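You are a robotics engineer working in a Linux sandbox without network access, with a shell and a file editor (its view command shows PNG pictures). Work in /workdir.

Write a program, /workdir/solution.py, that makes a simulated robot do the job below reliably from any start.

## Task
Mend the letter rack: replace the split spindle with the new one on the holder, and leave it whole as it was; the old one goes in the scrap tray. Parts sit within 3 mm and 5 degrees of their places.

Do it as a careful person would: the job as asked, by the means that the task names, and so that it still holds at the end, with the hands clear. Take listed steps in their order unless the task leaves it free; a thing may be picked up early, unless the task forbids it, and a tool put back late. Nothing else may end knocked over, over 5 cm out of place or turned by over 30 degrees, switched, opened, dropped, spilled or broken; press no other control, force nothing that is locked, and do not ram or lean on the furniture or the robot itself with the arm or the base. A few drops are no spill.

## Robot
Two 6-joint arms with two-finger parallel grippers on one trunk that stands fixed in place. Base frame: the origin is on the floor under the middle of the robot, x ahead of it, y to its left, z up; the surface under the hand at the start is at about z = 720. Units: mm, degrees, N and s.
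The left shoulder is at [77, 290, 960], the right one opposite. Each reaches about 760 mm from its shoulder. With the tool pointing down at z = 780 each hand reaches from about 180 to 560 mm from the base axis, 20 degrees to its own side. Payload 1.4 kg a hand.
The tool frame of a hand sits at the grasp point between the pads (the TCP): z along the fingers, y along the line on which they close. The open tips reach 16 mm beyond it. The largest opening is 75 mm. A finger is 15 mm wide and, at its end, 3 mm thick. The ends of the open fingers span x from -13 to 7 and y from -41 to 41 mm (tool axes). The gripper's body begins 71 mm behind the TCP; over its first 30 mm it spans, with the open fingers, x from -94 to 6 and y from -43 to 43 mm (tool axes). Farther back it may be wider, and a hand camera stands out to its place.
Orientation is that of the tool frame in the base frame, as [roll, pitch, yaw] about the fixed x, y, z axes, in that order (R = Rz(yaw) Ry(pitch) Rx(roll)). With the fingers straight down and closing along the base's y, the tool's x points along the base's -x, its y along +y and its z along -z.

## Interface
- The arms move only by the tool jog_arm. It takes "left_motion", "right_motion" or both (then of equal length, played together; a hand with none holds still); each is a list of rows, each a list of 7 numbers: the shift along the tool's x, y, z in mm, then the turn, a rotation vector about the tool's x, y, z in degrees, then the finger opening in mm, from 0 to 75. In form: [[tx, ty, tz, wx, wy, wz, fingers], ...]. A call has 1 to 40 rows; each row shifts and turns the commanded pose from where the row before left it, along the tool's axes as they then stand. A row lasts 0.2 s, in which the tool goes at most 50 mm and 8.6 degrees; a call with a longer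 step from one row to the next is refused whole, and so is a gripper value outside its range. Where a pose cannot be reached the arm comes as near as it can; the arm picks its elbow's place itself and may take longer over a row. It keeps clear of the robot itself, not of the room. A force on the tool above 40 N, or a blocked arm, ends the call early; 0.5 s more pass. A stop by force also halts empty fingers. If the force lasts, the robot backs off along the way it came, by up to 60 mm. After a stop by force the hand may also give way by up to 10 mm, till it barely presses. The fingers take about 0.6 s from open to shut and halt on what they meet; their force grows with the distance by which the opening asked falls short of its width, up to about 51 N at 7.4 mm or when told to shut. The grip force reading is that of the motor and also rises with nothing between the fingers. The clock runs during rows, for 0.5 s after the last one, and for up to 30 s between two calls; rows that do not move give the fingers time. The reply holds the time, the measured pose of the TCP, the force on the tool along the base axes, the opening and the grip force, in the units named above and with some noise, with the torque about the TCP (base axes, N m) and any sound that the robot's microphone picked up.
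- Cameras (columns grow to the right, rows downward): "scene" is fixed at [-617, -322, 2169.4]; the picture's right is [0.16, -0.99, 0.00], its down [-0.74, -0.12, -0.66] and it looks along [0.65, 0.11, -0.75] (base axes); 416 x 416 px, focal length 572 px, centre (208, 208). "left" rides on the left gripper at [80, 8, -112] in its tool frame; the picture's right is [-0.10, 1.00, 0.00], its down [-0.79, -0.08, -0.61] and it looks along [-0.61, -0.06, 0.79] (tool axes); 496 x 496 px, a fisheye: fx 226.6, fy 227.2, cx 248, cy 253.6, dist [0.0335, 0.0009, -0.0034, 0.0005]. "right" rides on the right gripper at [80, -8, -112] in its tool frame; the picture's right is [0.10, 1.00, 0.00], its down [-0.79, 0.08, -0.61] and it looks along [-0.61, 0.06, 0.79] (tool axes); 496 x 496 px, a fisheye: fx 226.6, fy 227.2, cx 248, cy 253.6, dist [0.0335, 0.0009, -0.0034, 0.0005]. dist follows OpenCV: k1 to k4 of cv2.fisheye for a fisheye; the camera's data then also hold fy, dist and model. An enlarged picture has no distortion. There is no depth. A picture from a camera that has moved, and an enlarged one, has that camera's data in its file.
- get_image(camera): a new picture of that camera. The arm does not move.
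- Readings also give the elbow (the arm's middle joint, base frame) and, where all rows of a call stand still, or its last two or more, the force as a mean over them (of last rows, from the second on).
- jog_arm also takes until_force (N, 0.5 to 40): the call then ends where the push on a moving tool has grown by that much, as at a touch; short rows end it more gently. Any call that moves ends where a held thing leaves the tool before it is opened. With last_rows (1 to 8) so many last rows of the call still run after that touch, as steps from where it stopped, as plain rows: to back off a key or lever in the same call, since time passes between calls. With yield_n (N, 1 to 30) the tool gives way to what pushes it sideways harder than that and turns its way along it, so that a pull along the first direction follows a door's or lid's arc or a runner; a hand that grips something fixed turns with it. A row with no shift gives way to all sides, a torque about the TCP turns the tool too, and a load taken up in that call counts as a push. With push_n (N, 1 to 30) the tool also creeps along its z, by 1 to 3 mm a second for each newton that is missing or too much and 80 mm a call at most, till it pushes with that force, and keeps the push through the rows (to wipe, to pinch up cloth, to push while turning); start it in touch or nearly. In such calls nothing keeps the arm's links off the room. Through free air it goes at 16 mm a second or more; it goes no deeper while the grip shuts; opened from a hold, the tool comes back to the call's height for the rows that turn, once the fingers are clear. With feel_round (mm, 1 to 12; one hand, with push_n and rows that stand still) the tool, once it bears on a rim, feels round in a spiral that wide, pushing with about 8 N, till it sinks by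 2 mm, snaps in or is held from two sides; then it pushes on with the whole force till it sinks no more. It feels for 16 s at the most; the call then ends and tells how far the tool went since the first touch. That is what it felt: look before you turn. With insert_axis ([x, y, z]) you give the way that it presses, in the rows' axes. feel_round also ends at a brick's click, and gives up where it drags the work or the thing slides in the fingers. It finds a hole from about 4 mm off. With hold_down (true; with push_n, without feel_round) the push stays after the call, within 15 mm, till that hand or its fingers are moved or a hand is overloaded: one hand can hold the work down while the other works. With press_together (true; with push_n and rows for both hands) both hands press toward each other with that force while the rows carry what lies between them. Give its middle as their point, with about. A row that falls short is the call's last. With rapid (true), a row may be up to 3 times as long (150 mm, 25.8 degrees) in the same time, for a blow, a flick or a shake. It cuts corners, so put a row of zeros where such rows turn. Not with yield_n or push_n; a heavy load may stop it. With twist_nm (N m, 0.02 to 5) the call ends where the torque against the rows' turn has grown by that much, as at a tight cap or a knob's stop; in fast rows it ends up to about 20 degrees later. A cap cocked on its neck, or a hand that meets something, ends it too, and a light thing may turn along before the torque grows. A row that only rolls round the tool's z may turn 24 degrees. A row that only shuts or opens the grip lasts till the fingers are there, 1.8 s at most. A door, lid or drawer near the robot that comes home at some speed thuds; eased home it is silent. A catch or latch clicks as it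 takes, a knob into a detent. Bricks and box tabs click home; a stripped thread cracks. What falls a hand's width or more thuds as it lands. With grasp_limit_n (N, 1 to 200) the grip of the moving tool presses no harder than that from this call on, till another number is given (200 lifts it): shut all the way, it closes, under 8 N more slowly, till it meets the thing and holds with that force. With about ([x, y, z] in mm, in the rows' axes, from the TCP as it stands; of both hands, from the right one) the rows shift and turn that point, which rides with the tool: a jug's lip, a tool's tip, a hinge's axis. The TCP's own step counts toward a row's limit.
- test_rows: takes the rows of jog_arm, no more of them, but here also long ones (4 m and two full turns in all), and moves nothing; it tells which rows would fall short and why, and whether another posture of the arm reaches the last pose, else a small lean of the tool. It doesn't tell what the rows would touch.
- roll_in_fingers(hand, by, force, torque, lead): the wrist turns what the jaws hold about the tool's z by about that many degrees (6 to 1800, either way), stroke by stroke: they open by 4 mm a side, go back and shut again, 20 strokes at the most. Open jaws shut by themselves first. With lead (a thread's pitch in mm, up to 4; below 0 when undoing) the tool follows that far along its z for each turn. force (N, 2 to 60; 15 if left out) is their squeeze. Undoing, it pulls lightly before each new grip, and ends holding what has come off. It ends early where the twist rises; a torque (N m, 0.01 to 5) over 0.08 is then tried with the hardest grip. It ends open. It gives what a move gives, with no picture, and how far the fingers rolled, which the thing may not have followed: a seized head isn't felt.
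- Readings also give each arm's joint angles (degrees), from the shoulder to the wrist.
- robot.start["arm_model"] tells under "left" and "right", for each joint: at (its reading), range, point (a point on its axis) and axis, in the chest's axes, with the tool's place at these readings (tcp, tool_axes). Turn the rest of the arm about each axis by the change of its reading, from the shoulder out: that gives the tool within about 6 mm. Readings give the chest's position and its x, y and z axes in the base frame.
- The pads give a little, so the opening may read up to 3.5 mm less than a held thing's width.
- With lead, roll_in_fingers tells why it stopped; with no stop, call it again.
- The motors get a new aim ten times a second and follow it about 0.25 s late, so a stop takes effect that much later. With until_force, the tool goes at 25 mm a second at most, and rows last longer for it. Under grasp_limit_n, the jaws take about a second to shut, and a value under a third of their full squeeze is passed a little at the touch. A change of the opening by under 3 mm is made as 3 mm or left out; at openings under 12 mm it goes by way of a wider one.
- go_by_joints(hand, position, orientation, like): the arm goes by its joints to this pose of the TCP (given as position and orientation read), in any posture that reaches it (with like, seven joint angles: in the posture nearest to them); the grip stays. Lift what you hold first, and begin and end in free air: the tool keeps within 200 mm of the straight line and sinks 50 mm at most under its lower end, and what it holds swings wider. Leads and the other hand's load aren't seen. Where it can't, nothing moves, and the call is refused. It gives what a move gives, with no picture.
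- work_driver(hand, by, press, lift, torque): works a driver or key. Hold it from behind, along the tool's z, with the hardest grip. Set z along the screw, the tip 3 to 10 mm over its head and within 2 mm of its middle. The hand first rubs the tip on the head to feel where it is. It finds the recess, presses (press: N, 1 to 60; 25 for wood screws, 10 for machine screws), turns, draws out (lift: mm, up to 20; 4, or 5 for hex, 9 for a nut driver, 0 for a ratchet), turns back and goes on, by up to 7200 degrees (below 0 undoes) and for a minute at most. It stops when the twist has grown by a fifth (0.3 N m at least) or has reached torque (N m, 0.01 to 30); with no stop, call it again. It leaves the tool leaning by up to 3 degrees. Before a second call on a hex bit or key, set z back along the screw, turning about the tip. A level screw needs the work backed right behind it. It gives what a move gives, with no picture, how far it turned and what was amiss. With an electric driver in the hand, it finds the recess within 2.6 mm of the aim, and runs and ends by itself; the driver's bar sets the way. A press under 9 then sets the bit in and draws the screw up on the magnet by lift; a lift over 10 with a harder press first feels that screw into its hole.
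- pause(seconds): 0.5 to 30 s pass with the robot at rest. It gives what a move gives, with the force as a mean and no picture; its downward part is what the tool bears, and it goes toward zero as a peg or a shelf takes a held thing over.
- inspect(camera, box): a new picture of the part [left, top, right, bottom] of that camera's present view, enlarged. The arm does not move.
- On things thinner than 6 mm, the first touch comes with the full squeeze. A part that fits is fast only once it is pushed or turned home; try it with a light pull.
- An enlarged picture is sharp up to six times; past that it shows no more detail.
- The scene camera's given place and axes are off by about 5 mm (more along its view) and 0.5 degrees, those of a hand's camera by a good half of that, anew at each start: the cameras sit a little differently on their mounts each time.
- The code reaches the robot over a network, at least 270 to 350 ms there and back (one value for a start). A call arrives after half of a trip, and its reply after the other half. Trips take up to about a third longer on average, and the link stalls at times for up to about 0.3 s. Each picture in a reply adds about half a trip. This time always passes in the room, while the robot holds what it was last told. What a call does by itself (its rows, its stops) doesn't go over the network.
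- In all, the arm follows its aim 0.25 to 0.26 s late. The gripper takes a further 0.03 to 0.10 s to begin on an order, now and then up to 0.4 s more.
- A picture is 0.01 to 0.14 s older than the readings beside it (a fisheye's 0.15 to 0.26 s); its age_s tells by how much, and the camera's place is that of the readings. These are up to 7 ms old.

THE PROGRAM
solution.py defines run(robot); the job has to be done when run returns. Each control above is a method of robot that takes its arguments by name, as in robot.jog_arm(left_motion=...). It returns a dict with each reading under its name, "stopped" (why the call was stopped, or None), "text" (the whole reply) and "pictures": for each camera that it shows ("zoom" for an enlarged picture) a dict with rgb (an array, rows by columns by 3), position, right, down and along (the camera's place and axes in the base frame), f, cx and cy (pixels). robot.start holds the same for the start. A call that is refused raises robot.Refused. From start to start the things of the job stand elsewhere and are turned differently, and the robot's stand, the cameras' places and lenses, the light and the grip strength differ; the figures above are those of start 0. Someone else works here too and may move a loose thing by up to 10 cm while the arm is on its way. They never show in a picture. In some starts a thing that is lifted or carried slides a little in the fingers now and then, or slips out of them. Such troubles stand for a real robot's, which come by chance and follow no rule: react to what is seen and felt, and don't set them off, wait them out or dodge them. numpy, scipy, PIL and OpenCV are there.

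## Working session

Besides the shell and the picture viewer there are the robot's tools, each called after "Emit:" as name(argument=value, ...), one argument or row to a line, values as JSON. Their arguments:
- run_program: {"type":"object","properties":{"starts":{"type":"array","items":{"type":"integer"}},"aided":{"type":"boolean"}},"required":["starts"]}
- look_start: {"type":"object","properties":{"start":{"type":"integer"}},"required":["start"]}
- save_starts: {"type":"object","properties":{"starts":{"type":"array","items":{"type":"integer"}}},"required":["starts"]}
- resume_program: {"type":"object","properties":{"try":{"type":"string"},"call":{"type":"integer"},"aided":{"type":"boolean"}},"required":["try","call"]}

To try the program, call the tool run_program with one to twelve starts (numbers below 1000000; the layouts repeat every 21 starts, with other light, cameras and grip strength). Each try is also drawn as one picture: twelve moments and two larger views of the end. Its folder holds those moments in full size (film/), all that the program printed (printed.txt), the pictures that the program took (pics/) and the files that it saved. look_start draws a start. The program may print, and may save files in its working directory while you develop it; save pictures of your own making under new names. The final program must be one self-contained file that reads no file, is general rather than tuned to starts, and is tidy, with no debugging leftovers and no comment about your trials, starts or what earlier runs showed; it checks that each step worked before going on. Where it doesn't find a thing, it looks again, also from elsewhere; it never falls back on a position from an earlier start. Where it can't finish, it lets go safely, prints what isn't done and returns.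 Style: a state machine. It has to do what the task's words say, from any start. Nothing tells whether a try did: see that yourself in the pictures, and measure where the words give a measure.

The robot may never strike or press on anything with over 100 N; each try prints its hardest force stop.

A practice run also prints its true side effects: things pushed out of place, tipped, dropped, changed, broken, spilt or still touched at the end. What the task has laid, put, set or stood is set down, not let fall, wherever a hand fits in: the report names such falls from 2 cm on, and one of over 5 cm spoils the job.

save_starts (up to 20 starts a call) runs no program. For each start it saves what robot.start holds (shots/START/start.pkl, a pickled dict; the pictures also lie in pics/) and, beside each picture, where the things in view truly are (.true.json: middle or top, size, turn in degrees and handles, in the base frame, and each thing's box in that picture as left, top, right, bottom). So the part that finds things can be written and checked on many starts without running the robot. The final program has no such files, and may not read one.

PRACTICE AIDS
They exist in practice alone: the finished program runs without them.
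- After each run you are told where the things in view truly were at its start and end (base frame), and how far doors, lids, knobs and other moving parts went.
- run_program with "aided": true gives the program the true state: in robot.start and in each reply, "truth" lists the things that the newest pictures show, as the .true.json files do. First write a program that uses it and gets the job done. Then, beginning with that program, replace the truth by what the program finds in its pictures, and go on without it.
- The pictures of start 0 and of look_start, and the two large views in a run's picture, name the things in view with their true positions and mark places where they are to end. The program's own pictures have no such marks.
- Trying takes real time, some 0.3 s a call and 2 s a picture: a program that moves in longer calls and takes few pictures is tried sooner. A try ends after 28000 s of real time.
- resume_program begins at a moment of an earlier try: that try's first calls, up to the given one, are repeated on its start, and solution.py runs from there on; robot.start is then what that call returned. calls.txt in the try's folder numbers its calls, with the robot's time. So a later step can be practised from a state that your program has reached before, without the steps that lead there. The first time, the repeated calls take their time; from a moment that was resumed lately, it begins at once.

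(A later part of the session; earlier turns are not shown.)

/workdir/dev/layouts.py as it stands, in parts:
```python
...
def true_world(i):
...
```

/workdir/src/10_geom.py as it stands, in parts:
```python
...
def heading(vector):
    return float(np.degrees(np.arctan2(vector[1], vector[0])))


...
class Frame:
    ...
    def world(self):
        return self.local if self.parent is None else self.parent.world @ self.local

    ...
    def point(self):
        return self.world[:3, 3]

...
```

```bash
cd /workdir; cat dev/xp.py; cat dev/e7.py; cat dev/lib.py dev/layouts.py dev/t_plan.py dev/mk.sh dev/last.sh
```

```text
# ---- experiment helpers
import pickle
np.set_printoptions(precision=1,suppress=True,linewidth=170)
def overlay(view,edges):
    im=np.uint8(np.clip(view.rgb,0,255))[:,:,::-1].copy()
    for e in edges:
        if e.view is not view:continue
        px=view.pixels(apply(e.body.world,e.points))
        for p,a,c in zip(px,e.agreeing(),e.clear):
            q=np.round(p).astype(int)
            if 0<=q[0]<im.shape[1] and 0<=q[1]<im.shape[0]:
                im[q[1],q[0]]=(0,255,0) if a else ((255,0,255) if c else (255,200,0))
    return im
class X:
    def __init__(s,robot):
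        s.r=robot;s.H={n:Hand(robot.start,n) for n in SIDES};s.L,s.R=s.H['left'],s.H['right'];s.n=0;s.log=[]
        th=robot.start['truth'];g=lambda n:[t for t in th if t['name']==n]
        t=g('split spindle')[0]
        rack=Body('rack',rack_solids(),flat_pose([*t['centre'][:2],720],t['yaw']))
        B=[rack,Body('rail',rail_solids(),pose([0,0,RAIL_FOOT]),rack)]
        for x in (-1,0,1):B.append(Body('sp%d'%x,[Turned(SPINDLE,PALE if x else GREY)],pose([x*PITCH,0,SPINDLE_FOOT]),rack))
        for x in (-1,1):B.append(Body('fin%d'%x,[Turned(FINIAL,PALE)],pose([x*POST_X,0,FINIAL_FOOT]),rack))
        t=g('holder')[0];h=Body('holder',holder_solids(),flat_pose([*t['centre'][:2],720],t['yaw']))
        B+=[h,Body('new',[Turned(SPINDLE,PALE)],pose([0,0,HOLDER_FOOT]),h)]
        t=g('scrap tray')[0];B.append(Body('tray',tray_solids(),flat_pose([*t['centre'][:2],720],t['yaw'])))
        s.B={b.name:b for b in B};s.rack=rack;s.yaw=heading(rack.world[:3,0])
        s.scene=Frame(picture_pose(robot.start['pictures']['scene']));s.slens=View(robot.start['pictures']['scene'],s.scene)
        for h in s.H.values():
            Fit([h.lens],h.fingers,{h.mount:[3,3,3,0,0,0]},6,[h.palm]);h.first=True
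    def P(s,*p):return apply(s.rack.world,p)
    def jog(s,goals,hold=0,mm=35,deg=7,tag='',**kw):
        "goals {hand:(command pose,gap)}"
        n=1
        for h,(T,g) in goals.items():
            n=max(n,int(np.ceil(norm(T[:3,3]-h.command[:3,3])/mm)),int(np.ceil(norm(rotvec(inverse(h.command)@T))/deg)))
        M={}
        for h,(T,g) in goals.items():
            if g is not None:h.opening=g
            A=h.command;rv=rotvec(inverse(A)@T);d=T[:3,3]-A[:3,3]
            M[h.name+'_motion']=[[*map(float,(A[:3,:3]@rot(rv*i/n)).T@d/n),*map(float,rv/n),float(h.opening)] for i in range(n)]+[[0,0,0,0,0,0,float(h.opening)]]*hold
        r=s.r.jog_arm(**M,**kw);s.last=r
        for h in s.H.values():h.take(r)
        for h,(T,g) in goals.items():
            h.command=T
            if r['stopped'] and 'commanded pose is now' in r['stopped']:h.command=h.read
        extra=[l for l in r['text'].split('\n') if not l.startswith(('left_','right_','clock','chest','left joints','right joints'))]
        if tag is not None:
          for h in goals:print(tag,h.name[0],'t%.0f'%r['clock'],'at',apply(inverse(s.rack.world),h.point),'lag',h.read[:3,3]-h.command[:3,3],'%.1f'%norm(rotvec(inverse(h.command)@h.read)),'F',h.force,'gap',h.gap,r[h.name+'_finger_force'],extra or '')
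        elif extra:print(extra)
        return r
    def go(s,h,T,gap=None,**k):
        if h.arm.solve(T)[1]<3:print('REACH',h.arm.solve(T)[:2])
        return s.jog({h:(h.reading_for(T),gap)},**k)
    def up(s,h,d,gap=None,**k):return s.jog({h:(shifted(h.command,np.array(d,float)),gap)},**k)
    def settle(s,h,T,tol=.7,n=8,w=(1,1,.5)):
        for i in range(n):
            e=T[:3,3]-h.point
            if norm(e*w)<tol:break
            s.jog({h:(shifted(h.command,e*.8),None)},tag=None)
        print('settled',i,T[:3,3]-h.point,rotvec(T@inverse(h.world)))
    def pic(s,h,at=None,half=60):
        cam,lens,name=(s.scene,s.slens,'scene') if h is None else (h.camera,h.lens,h.name)
        if at is None:p=s.r.get_image(camera=name)['pictures'][name]
        else:
            u,v=np.clip(lens.pixels(np.array(at)),half,lens.size-half).astype(int)
            p=s.r.inspect(camera=name,box=[int(u-half),int(v-half),int(u+half),int(v+half)])['pictures']['zoom']
        s.log.append(dict(h=name,pic=p,last={k:v for k,v in s.last.items() if k!='pictures'},cam=cam.world,B={n:b.world for n,b in s.B.items()},H={n:(x.world,x.gap) for n,x in s.H.items()}))
        return View(p,cam)
    def look(s,h,at=None,half=60,free={},tag=''):
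        V=[s.pic(h)]+([s.pic(h,at,half)] if at is not None else [])
        hid=s.L.bodies+s.R.bodies;T=h.world
        B=list(s.B.values())
        Fit(V[:1],B,{h:[2]*6 if h.first else [.7]*6,s.rack:[0]*6 if h.first else [3,3,0,0,0,2],s.B['holder']:[2,2,0,0,0,2],s.B['tray']:[2,2,0,0,0,2]},14 if h.first else 6,hid)
        f=Fit(V,B,{h:[.7]*6,s.rack:[1,1,0,0,0,1],**free},2.5,hid);h.first=False
        print('look',tag,h.name[0],h.point-T[:3,3],h.errors,'rack',s.rack.point[:2],'%.1f'%heading(s.rack.world[:3,0]),' '.join('%s %.1f'%(n,f.support(b)[0]) for n,b in s.B.items()))
        for v in V:s.save(overlay(v,f.edges),tag)
        return f
    def save(s,im,tag=''):
        cv2.putText(im,'%d %s'%(s.n,tag),(5,20),0,.6,(0,255,255),2);cv2.imwrite('o%03d.png'%s.n,im);s.n+=1
    def snap(s,h,at=None,half=60,tag=''):
        v=s.pic(h,at,half);s.save(overlay(v,[]),tag)
    def dump(s):pickle.dump(s.log,open('log.pkl','wb'))
def grasp(point,R,pad=(-4,0,7)):return pose(np.array(point)-R@np.array(pad,float),R)
def lean_rot(az,toward,tilt):
    "level heading az, fingers leaning by tilt towards heading toward"
    return rot([0,0,toward])@rot([0,-tilt,0])@rot([0,0,-toward])@hand_rotation(az,0)
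def push(x,h,q,point,F,gap=None,**k):
    "q: read joint angles at contact"
    return x.jog({h:(h.arm.forward(q+h.arm.give(q+h.errors,point,np.array(F,float))),gap)},**k)
def descend(x,h,body,goal,top,bottom,tag,step=2.5,free=0):
    "lower held body (or hand) onto goal() with xy feedback; heights relative to the goal"
    z=top;lag0=None
    while z>bottom:
        z-=step
        e=goal()[:3,3]-body.point
        d=np.r_[e[:2]*(.7 if -e[2]>free else 0),-step]
        r=x.jog({h:(shifted(h.command,d),None)},tag=None)
        print('  ',tag,'off',body.point-goal()[:3,3],'lag',h.read[:3,3]-h.command[:3,3],'F',h.force,'gap',h.gap)
        if (h.read-h.command)[2,3]>8:break
def truth(x,*names):
    r=x.r.get_image(camera='scene')
    for t in r['truth']:
        if t['name'] in names:print('   TRUE',t['name'],apply(inverse(x.rack0),t['centre']),t['tilt'],t['yaw'])
def carry(x,h,body,T,**k):
    x.go(h,T@inverse(body.world)@h.world,**k)
def upright(body,p):
    return pose(p,turn_onto(body.world[:3,2],UP)@body.world[:3,:3])
def pull(x,Hh,Ph,sg,name,park):
    fin=x.B[name];tw=-85 if sg>0 else 95
    A=lambda z=0:grasp(x.P(22*sg,0,90+z),lean_rot(0,tw,30),(1,0,16))
    G=lambda z=0:grasp(x.P(74*sg,0,105.6+z),lean_rot(10*sg,tw+180,8))
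    x.go(Ph,shifted(G(70),[0,-80*sg,0]),40)
    x.go(Hh,A(60),0);x.look(Hh)
    x.go(Hh,A(12));x.look(Hh,x.P(22*sg,0,90));x.settle(Hh,A(6),n=3)
    x.go(Ph,shifted(G(50),[0,-20*sg,0]),40);x.look(Ph)
    x.go(Ph,G(0),mm=15);x.look(Ph,x.P(74*sg,0,100));x.settle(Ph,G(0))
    x.go(Hh,A(-4),mm=5,hold=2,tag='touch');qL=Hh.arm.solve(Hh.read)[0]
    push(x,Hh,qL,x.P(22*sg,0,90),[0,0,-18],hold=2,mm=8,deg=2,tag='press')
    x.up(Ph,[0,0,0],0,hold=3,tag='shut');qR=Ph.arm.solve(Ph.read)[0];z0=Ph.point[2];fin.ride_on(Ph)
    for F in range(4,16,1):
        r=push(x,Ph,qR,x.P(74*sg,0,105),[0,0,F],hold=1,mm=8,deg=2,tag='pull%d'%F)
        if Ph.point[2]>z0+12 or r['stopped']:break
    x.go(Hh,A(10),mm=8,deg=2);x.go(Hh,shifted(A(70),[0,100*sg,0]))
    x.go(Ph,G(45))
    carry(x,Ph,fin,upright(fin,[*park,770]))
    x.look(Ph,fin.point,free={fin:[2,2,2,5,5,0]},tag='held');print('in hand',apply(inverse(Ph.world),apply(fin.world,[0,0,BALL_Z])),lean(fin.world))
    carry(x,Ph,fin,upright(fin,[*park,730]))
    descend(x,Ph,fin,lambda:pose([*park,720]),10,-10,'park',free=3)
    x.up(Ph,[0,0,0],40,hold=3);fin.ride_on(None);fin.local=pose([*fin.point[:2],720])
    x.up(Ph,[0,0,40]);x.look(Ph,fin.point,free={fin:[2,2,0,0,0,0]},tag='parked')
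    x.up(Ph,[0,0,100])
def run(robot):
    x=X(robot);R,L=x.R,x.L;x.rack0=x.rack.world
    pull(x,L,R,1,'fin1',(400,-170))
    pull(x,R,L,-1,'fin-1',(470,150))
    x.go(L,pose([330,220,950],hand_rotation(0,0)))
    rail=x.B['rail']
    G=lambda z=0:grasp(x.P(0,0,80+z),hand_rotation(x.yaw+180,0),(1,0,16))
    x.go(R,G(60),40);x.look(R)
    x.go(R,G(10));x.look(R,x.P(0,0,90),90);x.settle(R,G(0))
    x.up(R,[0,0,0],0,hold=3,tag='shut');rail.ride_on(R)
    for i in range(8):x.up(R,[0,0,5],tag='lift')
    x.look(R,x.P(74,0,100),70,free={rail:[2,1,2,3,3,3]},tag='rail up')
    x.snap(R,x.P(37,0,90),50);x.snap(R,x.P(74,0,95),42)
    truth(x,'top rail','spindle','split spindle','letter rack')
    x.up(R,[0,0,20])
    Pk=flat_pose([490,-205,720],x.yaw)
    carry(x,R,rail,shifted(Pk,[0,0,130]));carry(x,R,rail,shifted(Pk,[0,0,10]))
    descend(x,R,rail,lambda:Pk,10,-10,'park',free=3)
    x.up(R,[0,0,0],40,hold=3);rail.ride_on(None);rail.local=flat_pose([*rail.point[:2],720],heading(rail.world[:3,0]))
    x.up(R,[0,0,40]);x.look(R,rail.point,110,free={rail:[2,2,0,0,0,2]},tag='parked');x.snap(R,apply(rail.world,[37,0,12]),50)
    x.up(R,[0,0,120]);x.go(R,pose([380,-300,950],hand_rotation(0,0)))
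    sp=x.B['sp0']
    G=lambda z=0:grasp(x.P(0,0,69+z),hand_rotation(5,45),(-2,0,8))
    x.go(L,G(80),30);x.look(L);x.go(L,G(10));x.look(L,x.P(0,0,50),70);x.settle(L,G(0))
    x.up(L,[0,0,0],0,hold=3,tag='shut');sp.ride_on(L)
    for i in range(8):x.up(L,[0,0,4],tag='lift')
    x.look(L,x.P(0,0,30),70,free={sp:[2,2,2,3,3,0]},tag='split up');x.snap(L,x.P(0,0,18),42)
    truth(x,'top rail','spindle','split spindle','letter rack')
    x.up(L,[0,0,70])
    x.go(L,pose([340,190,900],hand_rotation(-20,0)))
    x.go(L,pose([330,200,850],hand_rotation(-45,-25)))
    x.look(L,sp.point,90,free={sp:[2,2,2,3,3,0]},tag='split lay');print('lean',lean(sp.world))
    mid=apply(sp.world,[0,0,42]);low=min(apply(sp.world,[0,0,z])[2] for z in (0,84))
    x.go(L,shifted(L.world,[318-mid[0],205-mid[1],740-low]))
    g=shifted(sp.world,[0,0,-13]);descend(x,L,sp,lambda:g,10,-10,'tray',free=30)
    x.up(L,[0,0,0],30,hold=3,tag='open');x.up(L,[0,0,80]);del x.B['sp0'];x.snap(L);truth(x,'split spindle')
    x.go(L,pose([330,220,950],hand_rotation(0,0)))
    sp=x.B['new'];hd=x.B['holder']
    G=lambda z=0:grasp(apply(hd.world,[0,0,73+z]),hand_rotation(15,45),(-2,0,8))
    x.go(R,G(80),30);x.look(R);x.go(R,G(10));x.look(R,apply(hd.world,[0,0,50]),70);x.settle(R,G(0))
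    x.up(R,[0,0,0],0,hold=3,tag='shut');sp.ride_on(R)
    for i in range(8):x.up(R,[0,0,4],tag='lift')
    x.look(R,apply(hd.world,[0,0,30]),70,free={sp:[2,2,2,3,3,0]},tag='new up');x.snap(R,apply(hd.world,[0,0,22]),42)
    truth(x,'holder','spindle')
    x.up(R,[0,0,90])
    x.go(R,grasp(x.P(0,0,69+110),hand_rotation(15,30),(-2,0,8)));x.look(R,sp.point,90,free={sp:[2,2,2,3,3,0]},tag='new over')
    T=lambda z:pose(x.P(0,0,6+z),turn_onto(sp.world[:3,2],UP)@sp.world[:3,:3])
    carry(x,R,sp,T(100));carry(x,R,sp,T(22))
    x.look(R,x.P(0,0,30),60,free={sp:[1,1,1,1,1,0]},tag='new near');x.snap(R,x.P(0,0,18),42);print('lean',lean(sp.world))
    descend(x,R,sp,lambda:T(0),22,-12,'insert',free=9)
    x.look(R,x.P(0,0,30),60,free={sp:[1,1,1,1,1,0]},tag='new in');print(sp.point-x.P(0,0,6))
    x.up(R,[0,0,5],30,hold=3,tag='open');x.up(R,[0,0,80]);sp.ride_on(x.rack);sp.local=pose([0,0,6]);truth(x,'spindle')
    G=lambda z=0:grasp(apply(rail.world,[0,0,2+z]),hand_rotation(x.yaw+180,0),(1,0,16))
    x.go(R,G(160),40);x.go(R,G(60));x.look(R,free={rail:[2,2,0,0,0,2]})
    x.go(R,G(14));x.look(R,rail.point,90,free={rail:[1,1,0,0,0,1]});x.settle(R,G(0))
    x.up(R,[0,0,0],0,hold=3,tag='shut');rail.ride_on(R);x.up(R,[0,0,140])
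    T=lambda z:x.rack.world@pose([0,0,78+z])
    carry(x,R,rail,T(60));x.look(R,x.P(40,0,110),100,free={rail:[2,1,2,3,3,3]},tag='rail over')
    carry(x,R,rail,T(34));x.look(R,x.P(60,0,100),70,free={rail:[1,1,1,1,1,1]},tag='rail near');carry(x,R,rail,T(34));print(rotvec(inverse(x.rack.world)@rail.world))
    descend(x,R,rail,lambda:T(0),34,-12,'rail on',free=23)
    x.look(R,x.P(60,0,100),70,free={rail:[1,1,1,1,1,1]},tag='rail in');print(rail.point-x.P(0,0,78))
    x.up(R,[0,0,5],40,hold=3,tag='open');x.up(R,[0,0,80]);rail.ride_on(x.rack);rail.local=pose([0,0,78]);truth(x,'top rail','spindle')
    for h,sg,name in ((R,1,'fin1'),(L,-1,'fin-1')):
        fin=x.B[name]
        G=lambda z=0:grasp(apply(fin.world,[0,0,BALL_Z+z]),hand_rotation(10*sg,0),(-4,0,7))
        x.go(h,G(160),40);x.go(h,G(50));x.look(h,free={fin:[2,2,0,0,0,0]})
        x.go(h,G(10));x.look(h,fin.point,60,free={fin:[1,1,0,0,0,0]});x.settle(h,G(0))
        x.up(h,[0,0,0],0,hold=3,tag='shut');fin.ride_on(h);x.up(h,[0,0,140])
        T=lambda z:upright(fin,x.P(74*sg,0,FINIAL_FOOT+z))
        carry(x,h,fin,T(50));carry(x,h,fin,T(24));x.look(h,x.P(74*sg,0,110),60,free={fin:[2,2,2,5,5,0]},tag='fin near');x.snap(h,x.P(74*sg,0,103),42);print('lean',lean(fin.world))
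        descend(x,h,fin,lambda:T(0),24,-12,'fin on',free=11)
        q=h.arm.solve(h.read)[0]
        for F in range(6,30,2):
            r=push(x,h,q,fin.point,[0,0,-F],hold=1,mm=8,deg=2,tag='press%d'%F)
            if 'heard' in r['text']:break
        push(x,h,q,fin.point,[0,0,0],hold=1,mm=8,deg=2,tag='ease')
        x.up(h,[0,0,0],40,hold=3,tag='open');x.up(h,[0,0,30]);fin.ride_on(x.rack);fin.local=pose([74*sg,0,FINIAL_FOOT])
        x.look(h,fin.point,60,free={fin:[1,1,3,0,0,0]},tag='done');print(fin.local[:3,3])
        x.up(h,[0,0,60]);x.go(h,pose([380,-250*sg,950],hand_rotation(0,0)))
    x.dump()
import glob,pickle,json,sys,os
_src=''.join(open(f).read() for f in sorted(glob.glob('/workdir/src/*.py')))
open('/tmp/all_src.py','w').write(_src)
exec(compile(_src,'/tmp/all_src.py','exec'))
np.set_printoptions(precision=2,suppress=True,linewidth=170)
from mont import mont
def flat_pose(p,yaw):return pose(p,rot([0,0,yaw]))
def readpose(r,h): return pose(r[h+'_position'],Rotation.from_euler('xyz',r[h+'_orientation'],degrees=True).as_matrix())
def things(i):
    th={}
    for c in ['scene','left','right']:
        for t in json.load(open(f'/workdir/shots/{i}/pics/000_{c}.true.json'))['things']:
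            th[(t['name'],tuple(t.get('centre',t.get('top'))))]=t
    return list(th.values())
def start(i): return pickle.load(open(f'/workdir/shots/{i}/start.pkl','rb'))
def true_bodies(th):
    g=lambda n:[t for t in th if t['name']==n]
    t=g('split spindle')[0];fs=[np.array(f['centre']) for f in g('ball finial')]
    rack=Body('rack',rack_solids(),flat_pose([*t['centre'][:2],720],t['yaw']))
    B=[rack,Body('rail',rail_solids(),pose([0,0,RAIL_FOOT]),rack)]
    for x in (-1,0,1):B.append(Body('sp%d'%x,[Turned(SPINDLE,PALE if x else GREY)],pose([x*PITCH,0,SPINDLE_FOOT]),rack))
    for x in (-1,1):B.append(Body('fin%d'%x,[Turned(FINIAL,PALE)],pose([x*POST_X,0,FINIAL_FOOT]),rack))
    if g('holder'):
        t=g('holder')[0];h=Body('holder',holder_solids(),flat_pose([*t['centre'][:2],720],t['yaw']))
        B+=[h,Body('new',[Turned(SPINDLE,PALE)],pose([0,0,HOLDER_FOOT]),h)]
    if g('scrap tray'):
        t=g('scrap tray')[0];B.append(Body('tray',tray_solids(),flat_pose([*t['centre'][:2],720],t['yaw'])))
    if g('letter rack leaflet'):
        t=g('letter rack leaflet')[0];B.append(Body('leaflet',leaflet_solids(),flat_pose([*t['centre'][:2],720],t['yaw'])))
    return {b.name:b for b in B}
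def overlay(view,edges,z=1,found=True):
    im=cv2.resize(np.uint8(np.clip(view.rgb,0,255))[:,:,::-1],None,fx=z,fy=z,interpolation=cv2.INTER_CUBIC).copy()
    for e in edges:
        if e.view is not view:continue
        px=view.pixels(apply(e.body.world,e.points));ag=e.agreeing()
        for p,a,c,w in zip(px,ag,e.clear,e.weight):
            q=np.round((p+.5)*z-.5).astype(int)
            if 0<=q[0]<im.shape[1] and 0<=q[1]<im.shape[0]:
                im[q[1]:q[1]+(z>1)+1,q[0]:q[0]+(z>1)+1]=(0,255,0) if a else ((255,0,255) if c else (255,200,0))
    return im
from lib import *
LEAF={1:(783,-2,-87),2:(693,300,-46),3:(734,293,-35),4:(718,254,-41),6:(853,-79,-92),7:(797,-19,-89),11:(637,332,-45),16:(791,32,-87),17:(829,-200,-125),18:(917,-75,-88),20:(840,256,-92)}
def true_world(i):
    th=[]
    for j in (i%21,i%21+21):
        if j<40:th+=things(j)
    W=World(start(i))
    def put(b,n,d=None):
        t=[t for t in th if t['name']==n]
        x,y,a=(*t[0]['centre'][:2],t[0]['yaw']) if t else d
        b.sit(None,flat_pose([x,y,720],a))
    put(W.rack,'split spindle');put(W.holder,'holder');put(W.tray,'scrap tray',(696,-19,51));put(W.leaflet,'letter rack leaflet',LEAF.get(i%21))
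    return W
def desc(h,T):
    q,room,_=h.arm.solve(T);z=T[:3,2]
    return '%s t%2.0f az%4.0f q6%4.0f room%3.0f'%(h.name[0],np.degrees(np.arccos(-z[2])),heading(z),q[5],room)
from layouts import *
import time
for i in range(int(sys.argv[1]),int(sys.argv[2])):
    W=true_world(i);P=Planner(W);t0=time.time();print('--',i)
    for f in W.finials:
        p=P.pull(f)
        print('  pull %.1f'%P.cost,p and (desc(p[0],f.world@p[1]),p[2],desc(W.other(p[0]),W.rack.world@p[3])),'%.1fs'%(time.time()-t0))
    for f in W.finials:f.sit(None,pose([0,0,0]))
    p=P.picks(W.rail);print('  rail',p and ('%.1f'%p[0][0],desc(p[0][1],W.rail.world@p[0][2]@p[0][3])))
    W.rail.sit(None,pose([0,0,0]))
    T=[];C=[]
    for inc in (0,15,25,35,50):
        lay=pose([0,0,max(7.5,42*np.sin(np.radians(inc))+2.4)],rot([0,90-inc,0]))@pose([0,0,-42])
        t=W.tray.world@flat_poses(grid((-24,0,24),(-9,9)),range(0,360,15),TRAY_FLOOR)@lay;T.append(t);C+=[(inc/25)**2]*len(t)
    T=np.concatenate(T);C=np.array(C)
    for part,T,C in ((W.split,T,C),(W.new,W.split.world[None],np.zeros(1))):
        p=P.transfer(part,T,C);out='  %s %.1f'%(part.name,P.cost)
        if p:
            out+=' '+desc(p[0],part.world@p[1])+' h%.0f'%apply(p[1],PADS)[2];c,k,Q=P.place(p[0],part,p[1],T,C)
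            out+=' -> '+desc(p[0],Q@p[1])+' lean %.0f'%lean(Q)
        print(out,'%.1fs'%(time.time()-t0));part.sit(None,pose([0,0,0]))
#!/bin/bash
cat /workdir/src/[1-6]*.py /workdir/dev/xp.py /workdir/dev/$1.py > /workdir/solution.py
#!/bin/bash
cd /workdir; d=$(ls -d runs/* | tail -1); echo $d; sed 's/  */ /g; s/\[ /[/g; s/ \]/]/g' $d/printed.txt
```

```bash
cd /workdir; ls runs runs/013* runs/013*/* | head -60; cat dev/t_search.py; cat dev/plot.py; ls shots/0 shots/0/pics
```

```text
runs/013_start13/calls.txt
runs/013_start13/film.png
runs/013_start13/log.pkl
runs/013_start13/o000.png
runs/013_start13/o001.png
runs/013_start13/o002.png
runs/013_start13/o003.png
runs/013_start13/o004.png
runs/013_start13/o005.png
runs/013_start13/o006.png
runs/013_start13/o007.png
runs/013_start13/o008.png
runs/013_start13/o009.png
runs/013_start13/o010.png
runs/013_start13/o011.png
runs/013_start13/o012.png
runs/013_start13/o013.png
runs/013_start13/o014.png
runs/013_start13/o015.png
runs/013_start13/o016.png
runs/013_start13/o017.png
runs/013_start13/o018.png
runs/013_start13/o019.png
runs/013_start13/o020.png
runs/013_start13/o021.png
runs/013_start13/o022.png
runs/013_start13/o023.png
runs/013_start13/o024.png
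runs/013_start13/o025.png
runs/013_start13/o026.png
runs/013_start13/o027.png
runs/013_start13/o028.png
runs/013_start13/o029.png
runs/013_start13/o030.png
runs/013_start13/o031.png
runs/013_start13/o032.png
runs/013_start13/o033.png
runs/013_start13/o034.png
runs/013_start13/o035.png
runs/013_start13/o036.png
runs/013_start13/o037.png
runs/013_start13/o038.png
runs/013_start13/o039.png
runs/013_start13/o040.png
runs/013_start13/o041.png
runs/013_start13/o042.png
runs/013_start13/o043.png
runs/013_start13/o044.png
runs/013_start13/o045.png
runs/013_start13/o046.png
runs/013_start13/o047.png
runs/013_start13/o048.png
runs/013_start13/o049.png
runs/013_start13/o050.png
runs/013_start13/o051.png
runs/013_start13/o052.png
runs/013_start13/o053.png
runs/013_start13/o054.png
runs/013_start13/o055.png
runs/013_start13/o056.png
from lib import *
import time
A=((200,950),(-600,600))
def alltruth(i):
    th=[]
    for j in (i%21,i%21+21):
        if j<40:th+=things(j)
    return true_bodies(th)
for i in range(int(sys.argv[1]),int(sys.argv[2])):
    s=start(i);TB=alltruth(i);H={n:Hand(s,n) for n in SIDES}
    for cam in sys.argv[3].split(','):
        v=View(s['pictures'][cam],H[cam].camera if cam in H else Frame(picture_pose(s['pictures'][cam])))
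        hid=H['left'].bodies+H['right'].bodies;out=f'{i} {cam[0]}'
        rack=Body('rack',rack_solids());holder=Body('holder',holder_solids())
        G={'rack':([rack,Body('rail',rail_solids(),pose([0,0,RAIL_FOOT]),rack)],360),'holder':([holder,Body('new',[Turned(SPINDLE,PALE)],pose([0,0,HOLDER_FOOT]),holder)],90),'tray':([Body('tray',tray_solids())],180),'leaflet':([Body('leaflet',leaflet_solids())],360)}
        t0=time.time()
        for n,(bs,per) in G.items():
            F=Search(v,bs,hid).find(np.eye(4),np.arange(0,per,15),A)
            out+=' | '+n[0]
            if not F:continue
            sc,T=F[0];out+=' %.2f/%.2f'%(sc,F[1][0] if len(F)>1 else 0)
            if n in TB:out+=' d%3.0f a%4.0f'%(norm(T[:2,3]-TB[n].point[:2]),(heading(T[:3,0])-heading(TB[n].world[:3,0])+per/2)%per-per/2)
            else:out+=' (%.0f,%.0f,%.0f)'%(*T[:2,3],heading(T[:3,0]))
        print(out,'%.1fs'%(time.time()-t0))
import numpy as np,cv2
def plot(series,w=740,h=300,title='',xs=None,dots=False,ylim=None):
    im=np.full((h,w,3),255,np.uint8);cols=[(200,0,0),(0,0,220),(0,150,0),(0,0,0),(200,0,200),(0,150,200)]
    lo=min(np.min(s) for s in series);hi=max(np.max(s) for s in series)
    if ylim:lo,hi=ylim
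    hi+=1e-9
    for k,s in enumerate(series):
        x=np.arange(len(s)) if xs is None else xs[k]
        xl,xh=(0,len(s)) if xs is None else (min(np.min(a) for a in xs),max(np.max(a) for a in xs)+1e-9)
        p=np.stack([40+(x-xl)/(xh-xl)*(w-50),h-15-(np.array(s)-lo)/(hi-lo)*(h-30)],1).astype(np.int32)
        if not dots:cv2.polylines(im,[p],False,cols[k%6],1,cv2.LINE_AA)
        for a in p:cv2.circle(im,tuple(map(int,a)),2,cols[k%6],-1)
    if lo<0<hi:y=int(h-15+lo/(hi-lo)*(h-30));cv2.line(im,(40,y),(w,y),(180,180,180))
    cv2.putText(im,'%.2f'%hi,(0,15),0,.4,(0,0,0));cv2.putText(im,'%.2f'%lo,(0,h-8),0,.4,(0,0,0));cv2.putText(im,title,(60,15),0,.5,(0,0,0))
    return im
shots/0:
pics
start.pkl

shots/0/pics:
000_left.json
000_left.png
000_left.true.json
000_right.json
000_right.png
000_right.true.json
000_scene.json
000_scene.png
000_scene.true.json
```

View /workdir/start0/pics/000_scene.png

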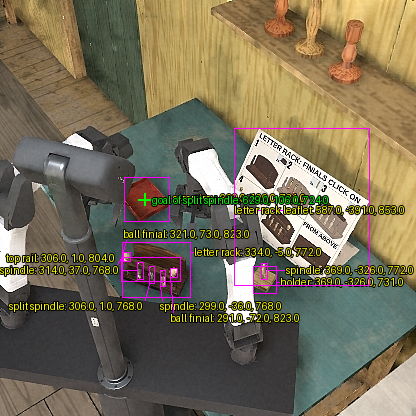

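```bash
cd /workdir/dev; cat mont.py; cat > t_lay.py <<'E'
from layouts import *
for i in range(21):
    W=true_world(i)
    print(i,' | '.join('%s %4.0f %4.0f %4.0f'%(t.name[:4],*t.point[:2],heading(t.world[:3,0])) for t in (W.rack,W.holder,W.tray,W.leaflet)), '|', W.hands[0].point.round(),W.hands[1].point.round())
E
python3 t_lay.py; cat ../runs/013_start13/printed.txt | sed 's/  */ /g; s/\[ /[/g; s/ \]/]/g' | cut -c1-200 | head -70
```

```text
import pickle,numpy as np,cv2,sys
def mont(ims,cols):
    h=max(i.shape[0] for i in ims);w=max(i.shape[1] for i in ims)
    rows=(len(ims)+cols-1)//cols
    M=np.zeros((rows*h,cols*w,3),np.uint8)
    for k,i in enumerate(ims):
        M[k//cols*h:k//cols*h+i.shape[0],k%cols*w:k%cols*w+i.shape[1]]=i
    return M
if __name__=='__main__':
    cam=sys.argv[1];a,b=int(sys.argv[2]),int(sys.argv[3])
    ims=[]
    for i in range(a,b):
        s=pickle.load(open(f'shots/{i}/start.pkl','rb'))
        im=s['pictures'][cam]['rgb'][:,:,::-1].copy()
        cv2.putText(im,str(i),(5,20),0,0.7,(0,255,255),2)
        ims.append(im)
    cv2.imwrite(f'view/m_{cam}_{a}.png',mont(ims,4))
0 rack  306    1 -102 | hold  369 -326 -113 | tray  629  106 -135 | leaf  587 -391 -127 | [311. 121. 992.] [ 304. -137. 1006.]
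1 rack  537 -167 -161 | hold  529 -335 -103 | tray  471   80 -161 | leaf  783   -2  -87 | [272.  30. 997.] [ 319. -232.  999.]
2 rack  378  -30  -47 | hold  603  -70   -6 | tray  520  165  -16 | leaf  693  300  -46 | [ 256.   93. 1023.] [ 315. -109.  964.]
3 rack  456  -11  -78 | hold  596 -152  -25 | tray  389  205  -45 | leaf  734  293  -35 | [ 301.  147. 1001.] [ 347. -191.  963.]
4 rack  426 -114  -48 | hold  660   28  -18 | tray  348  181 -161 | leaf  718  254  -41 | [ 258.   92. 1022.] [ 338. -204.  963.]
5 rack  442  -25  149 | hold  434 -308 -144 | tray  629  106 -135 | leaf  709 -170 -133 | [317. 108. 964.] [ 300. -147.  964.]
6 rack  517   54  -86 | hold  538 -253  -67 | tray  570  270  -90 | leaf  853  -79  -92 | [ 289.  167. 1017.] [259. -84. 991.]
7 rack  498   20  -91 | hold  534 -156  -81 | tray  520  320  -90 | leaf  797  -19  -89 | [300. 146. 964.] [ 306. -134.  964.]
8 rack  383   19 -119 | hold  573 -139  -61 | tray  318  205  -45 | leaf  657  304  -48 | [302. 143. 996.] [ 256.  -95. 1008.]
9 rack  406  -11  -67 | hold  627  -73  -43 | tray  344  218 -134 | leaf  685  239  -29 | [289. 164. 988.] [ 317. -107.  964.]
10 rack  417    9  -83 | hold  596  -67  -69 | tray  334  221    9 | leaf  665  224  -52 | [350. 184. 963.] [ 268. -453.  991.]
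11 rack  459 -142  -15 | hold  626   83  -22 | tray  477  164   -2 | leaf  637  332  -45 | [268.  57. 964.] [ 242. -486.  963.]
12 rack  362   13 -116 | hold  573 -110  -62 | tray  312  196   69 | leaf  569  350  -61 | [311. 120. 964.] [ 301. -144.  986.]
13 rack  427    6  -85 | hold  622 -148  -22 | tray  318  205  -45 | leaf  581  289  -29 | [305. 135. 964.] [ 305. -134.  964.]
14 rack  475  -60  -73 | hold  503 -251 -147 | tray  687  151  -34 | leaf  784 -228 -132 | [268.  50. 989.] [ 360. -253.  963.]
15 rack  488  -44  149 | hold  451 -281 -113 | tray  629  106 -135 | leaf  708 -282 -137 | [265.  65. 990.] [ 342. -196.  963.]
16 rack  461 -120  -89 | hold  622 -127 -130 | tray  558  193 -158 | leaf  791   32  -87 | [273.  36. 964.] [ 331. -215.  964.]
17 rack  506  142 -121 | hold  520 -218 -169 | tray  624  -56   66 | leaf  829 -200 -125 | [ 280.  184. 1006.] [ 316. -111.  964.]
18 rack  479  176  -98 | hold  649 -179 -115 | tray  696  -19   51 | leaf  917  -75  -88 | [ 235.  492. 1008.] [ 316. -111.  963.]
19 rack  440   28    4 | hold  577 -191  -54 | tray  318  205  -45 | leaf  698  182  -54 | [ 304.  137. 1014.] [324. -83. 963.]
20 rack  478  158  -98 | hold  619  -71  -79 | tray  520  370  -90 | leaf  840  256  -92 | [354. 271. 964.] [272. -25. 987.]
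 r t2 at [156.7 -11.9 182.4] lag [-0.7 -1.9 -0.1] 0.5 F [-4. -1.1 -0.4] gap 39.9 0.0 
 l t4 at [13.2 -0.2 164.5] lag [-1.3 0.5 0.6] 0.5 F [-5.2 1.3 -0.4] gap 0.0 39.4 
look l [-0.6 -0.2 -2.3] [0.9 -0.2 -0. 0.4 3.3 2.4] rack [427. 6.1] -85.0 rack 1.0 rail 0.9 sp-1 1.0 sp0 0.8 sp1 0.8 fin-1 1.0 fin1 0.8 holder 1.0 new 0.7 tray 0.8
 l t6 at [15.9 2.5 116.6] lag [1.6 -1.9 0.6] 0.5 F [-0.3 0.6 1.2] gap 0.0 39.5 
look l [-0.2 0.3 -0.1] [0.9 -0.2 0. 0.5 3.3 2.4] rack [426.8 6.] -85.1 rack 0.7 rail 0.9 sp-1 0.8 sp0 0.9 sp1 0.8 fin-1 1.0 fin1 0.9 holder 0.9 new 1.0 tray 0.0
settled 2 [0.6 -0.6 -0.4] [-0.5 0. -0.3]
 r t12 at [98. -8.4 163.5] lag [-2.3 -3.1 1.] 0.1 F [-3.8 -1.7 0.1] gap 39.9 0.1 
look r [-0.9 -5.7 1.9] [-1.4 0.2 -0.4 1.2 -2.5 -2.5] rack [426.8 5.7] -85.1 rack 0.9 rail 0.9 sp-1 0.8 sp0 0.6 sp1 0.9 fin-1 0.9 fin1 1.0 holder 0.7 new 0.0 tray 0.9
 r t15 at [76. -2.4 114.1] lag [1.8 -0.6 1.6] 0.4 F [-1.2 -1.5 0.9] gap 39.9 0.0 
look r [0.3 -2. -0.9] [-1.7 0.5 -0.6 1.6 -2.6 -2.4] rack [426.4 5.1] -85.4 rack 0.6 rail 0.9 sp-1 0.9 sp0 0.8 sp1 1.0 fin-1 0.9 fin1 1.0 holder 0.8 new 0.0 tray 0.9
settled 3 [0.3 0.1 -0.1] [-0.1 -0.7 0.2]
touch l t22 at [15.9 1.9 107.4] lag [1. -2. 7.4] 0.5 F [-0.4 0.2 1.5] gap 0.0 39.6 
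press l t25 at [13. 1.7 102.6] lag [30.9 -43.2 68.3] 14.7 F [0.8 -0.5 17.4] gap 0.0 39.4 
shut r t27 at [75.9 -3.2 113.4] lag [0.1 -1. 0.1] 0.3 F [-1.1 -1.4 0.4] gap 19.8 51.0 
pull4 r t29 at [75.9 -2.9 114.4] lag [-1.3 -3.7 -10.9] 1.3 F [0.1 0.1 -3.7] gap 19.8 51.6 
pull5 r t30 at [76.1 -3.4 114.5] lag [-2. -4.8 -13.7] 1.9 F [-2.9 -2.1 -5.4] gap 19.8 51.1 
pull6 r t31 at [76.1 -3. 114.7] lag [-2. -5.7 -16.5] 2.3 F [-1.1 -0.3 -5.5] gap 19.8 50.8 
pull7 r t32 at [75.9 -3.3 114.9] lag [-2.7 -6.3 -19.3] 2.6 F [1.8 0.4 -5.6] gap 19.8 51.0 
pull8 r t34 at [73.7 -1.7 126.9] lag [-1.6 -4.8 -10.3] 1.4 F [-1.1 -0.5 -0.6] gap 19.8 51.3 ['heard: pop']
 l t37 at [13.9 -0.8 111.2] lag [-1.8 -0.2 -2.8] 0.4 F [-0.9 0. 0.6] gap 0.0 39.5 
 l t39 at [-85.6 8.8 171.2] lag [-0.2 -0.3 -2.8] 0.4 F [3.9 -1.7 -0.9] gap 0.0 39.3 
 r t40 at [75.7 -3.8 153.7] lag [0.3 -0.5 -3.8] 0.2 F [5.1 2.8 -0.3] gap 19.8 51.1 
 r t42 at [174.2 -43.6 70.8] lag [0.1 0. -2.1] 0.4 F [3.5 2. -0.4] gap 19.8 50.8 
look held r [-0.5 1.2 1.] [-1.4 0.3 -0.6 1.7 -2.4 -2.4] rack [426.5 4.5] -85.4 rack 0.9 rail 0.9 sp-1 0.6 sp0 0.7 sp1 0.9 fin-1 0.5 fin1 0.9 holder 0.0 new 0.0 tray 0.8
in hand [-3.2 0.1 8.2] 0.6127002655168264
 r t44 at [172.5 -42.8 35.] lag [0.8 0.8 1.8] 0.4 F [0.4 1.4 -0.1] gap 19.8 51.1 
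 park off [0.7 0.9 9.2] lag [1.2 1.4 1.7] F [0.7 -0.2 0.5] gap 19.8
 park off [-0.6 -1. 7.4] lag [0.4 0.1 2.4] F [-0.2 -0.3 0.4] gap 19.8
 park off [-0.8 -0.6 3.8] lag [-0.2 -0.1 1.3] F [-0.2 -0.1 0.7] gap 19.8
 park off [-1.7 -0.7 1.3] lag [-1.5 -0.7 1.3] F [0.2 0.4 0.1] gap 19.8
 park off [-0.5 -0.3 -0.3] lag [-0.4 -0.3 2.3] F [-0.2 -0.1 1.6] gap 19.8
 park off [-0.5 -0.3 -0.7] lag [-0.4 -0.3 4.3] F [-1. 0.1 4.5] gap 19.8
 park off [-0.4 -0.2 -0.8] lag [-0.3 -0.2 6.8] F [-0.6 0.2 5.6] gap 19.8
 park off [-0.6 -0.3 -0.8] lag [-0.4 -0.3 9.3] F [-2.4 0.1 5.] gap 19.8
 r t55 at [172.6 -40.9 19.7] lag [2.8 1. 6.6] 0.8 F [-0.5 0.8 3.7] gap 39.5 0.0 
 r t56 at [173.2 -45.8 50.3] lag [-2. -0.1 -3.1] 0.5 F [0.2 -0.1 -2.2] gap 39.9 0.0 
look parked r [2. 0.2 -0.5] [-1.5 0.6 -0.9 1.5 -2.5 -2.5] rack [426.6 5.7] -85.1 rack 1.0 rail 0.9 sp-1 0.6 sp0 0.6 sp1 0.8 fin-1 0.7 fin1 0.9 holder 0.0 new 0.0 tray 0.8
 r t59 at [174. -45. 148.2] lag [-2.2 0. -5.3] 0.6 F [-0.6 -0.6 -2.] gap 39.9 0.0 
 l t61 at [-155.3 0.5 178.6] lag [-2.3 -0.8 -3.8] 0.6 F [1.2 -0.6 -0.8] gap 39.9 0.0 
 r t63 at [-12.5 -1.1 163.7] lag [-1.8 -1.8 -0.1] 0.3 F [-3.7 -2. 0.2] gap 0.0 39.8 
look r [-1.2 -1.9 -1.1] [-1.6 0.6 -0.7 1.8 -2.5 -2.7] rack [427. 6.1] -85.1 rack 1.0 rail 0.9 sp-1 0.8 sp0 1.0 sp1 0.8 fin-1 1.0 fin1 0.3 holder 1.0 new 1.0 tray 0.9
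 r t65 at [-12.4 0.2 117.] lag [-0.5 -1.8 1.2] 0.4 F [-0.2 0.3 -0.1] gap 0.0 39.1 
look r [-0.1 0.3 -0.6] [-1.5 0.7 -0.8 1.8 -2.5 -2.7] rack [427. 6.3] -85.2 rack 0.7 rail 1.0 sp-1 1.0 sp0 0.9 sp1 0.7 fin-1 0.9 fin1 0.0 holder 1.0 new 0.9 tray 0.9
settled 2 [0.1 -0.6 0.9] [0. 0. -0.]
 l t72 at [-97.1 -3.2 162.8] lag [-1.1 0.9 0.4] 0.2 F [-4.7 1.8 -1.2] gap 39.9 0.0 
look l [1.5 0. 1.] [0.6 -0.4 0.1 0.1 2.8 2.1] rack [426.2 6.5] -85.1 rack 0.9 rail 0.8 sp-1 0.9 sp0 0.4 sp1 0.7 fin-1 1.0 fin1 1.0 holder 0.0 new 0.0 tray 0.9
 l t74 at [-75.8 -2.2 115.1] lag [1.6 -0.2 2.6] 0.5 F [-0.4 0.2 0.5] gap 39.9 0.1 
look l [-0.1 0.6 -1.] [0.6 -0.3 0.1 0.2 2.9 2.2] rack [426.5 6.9] -85.2 rack 0.7 rail 0.7 sp-1 0.9 sp0 0.6 sp1 0.8 fin-1 1.0 fin1 0.9 holder 0.0 new 0.0 tray 0.9
settled 6 [-0.2 0.5 -0.1] [0.1 0.2 0.2]
touch r t84 at [-14.2 1.7 105.4] lag [0.8 0.2 5.6] 0.4 F [0.1 -0.3 1.8] gap 0.0 39.6 
press r t88 at [-12. 0.8 100.8] lag [20.6 43.7 69.5] 13.9 F [-0.6 -0.4 16.8] gap 0.0 38.9 
shut l t90 at [-76.1 -3.4 112.1] lag [1.1 -0.3 1.4] 0.3 F [0.7 0.7 -0.8] gap 19.4 51.2 
pull4 l t91 at [-77.1 -2.5 113.1] lag [-1.7 4.6 -10.1] 1.3 F [2.9 -1.9 -3.7] gap 19.4 50.7 
pull5 l t92 at [-76.2 -3.3 112.8] lag [-3.1 4.5 -13.2] 1.7 F [-0.7 0.5 -5.6] gap 19.4 51.2 
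pull6 l t94 at [-74.9 -1.6 121.] lag [-1.8 4.3 -7.9] 1.8 F [0.3 0.1 0.3] gap 19.4 51.5 ['heard: pop']
pull7 l t95 at [-71.2 0. 126.8] lag [-0.5 1.7 -4.8] 0.8 F [-0.2 1.1 -1.3] gap 19.4 50.6 
 r t98 at [-13.2 0.2 111.7] lag [-0.6 -1. -2.1] 0.4 F [-0.4 -0.3 -0.4] gap 0.0 39.8 
 r t100 at [85. -8.1 171.] lag [-0.8 0.5 -2.8] 0.2 F [2.4 0.4 -1.2] gap 0.0 39.3 
 l t101 at [-76.7 -3.2 152.2] lag [0.6 0.6 -5.3] 0.4 F [0.2 0.5 -1.1] gap 19.8 51.2 
 l t102 at [-141.9 50.8 73.2] lag [-1.1 0.5 1.4] 0.5 F [-1.8 0.3 0.8] gap 19.8 51.0 
look held l [0.1 -2.3 1.1] [0.8 -0.4 -0. 0.2 2.9 2.3] rack [426.5 6.6] -85.1 rack 0.8 rail 0.8 sp-1 0.8 sp0 0.7 sp1 0.6 fin-1 0.9 fin1 0.7 holder 0.7 new 0.7 tray 0.9
in hand [-4. 0. 6.7] 0.5214603225661879
 l t105 at [-141.8 51.9 34.9] lag [0. 0.6 3.1] 0.2 F [-0.3 0.2 0.9] gap 19.8 50.8 
 park off [0.4 0.3 10.6] lag [0.3 0.7 3.] F [0.6 -0.5 -0.3] gap 19.8
 park off [0.4 -0. 7.9] lag [0.7 0.5 2.8] F [-0.3 -0.3 1.] gap 19.8
 park off [1. -0.4 5.9] lag [1.5 0.1 3.3] F [-0.6 -0.6 0.] gap 19.8
 park off [0.5 -0.2 3.] lag [1.7 0. 2.9] F [-0.7 0.1 0.1] gap 19.8
 park off [0.1 -0. 1.] lag [1.7 0. 3.4] F [0.5 0.1 -0.2] gap 19.8
 park off [0. 0.1 0.3] lag [1.6 0.1 5.2] F [-0.5 -0.1 2.2] gap 19.8
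 park off [0. -0. 0.1] lag [1.6 0. 7.5] F [-2.6 0.8 2.1] gap 19.8
```

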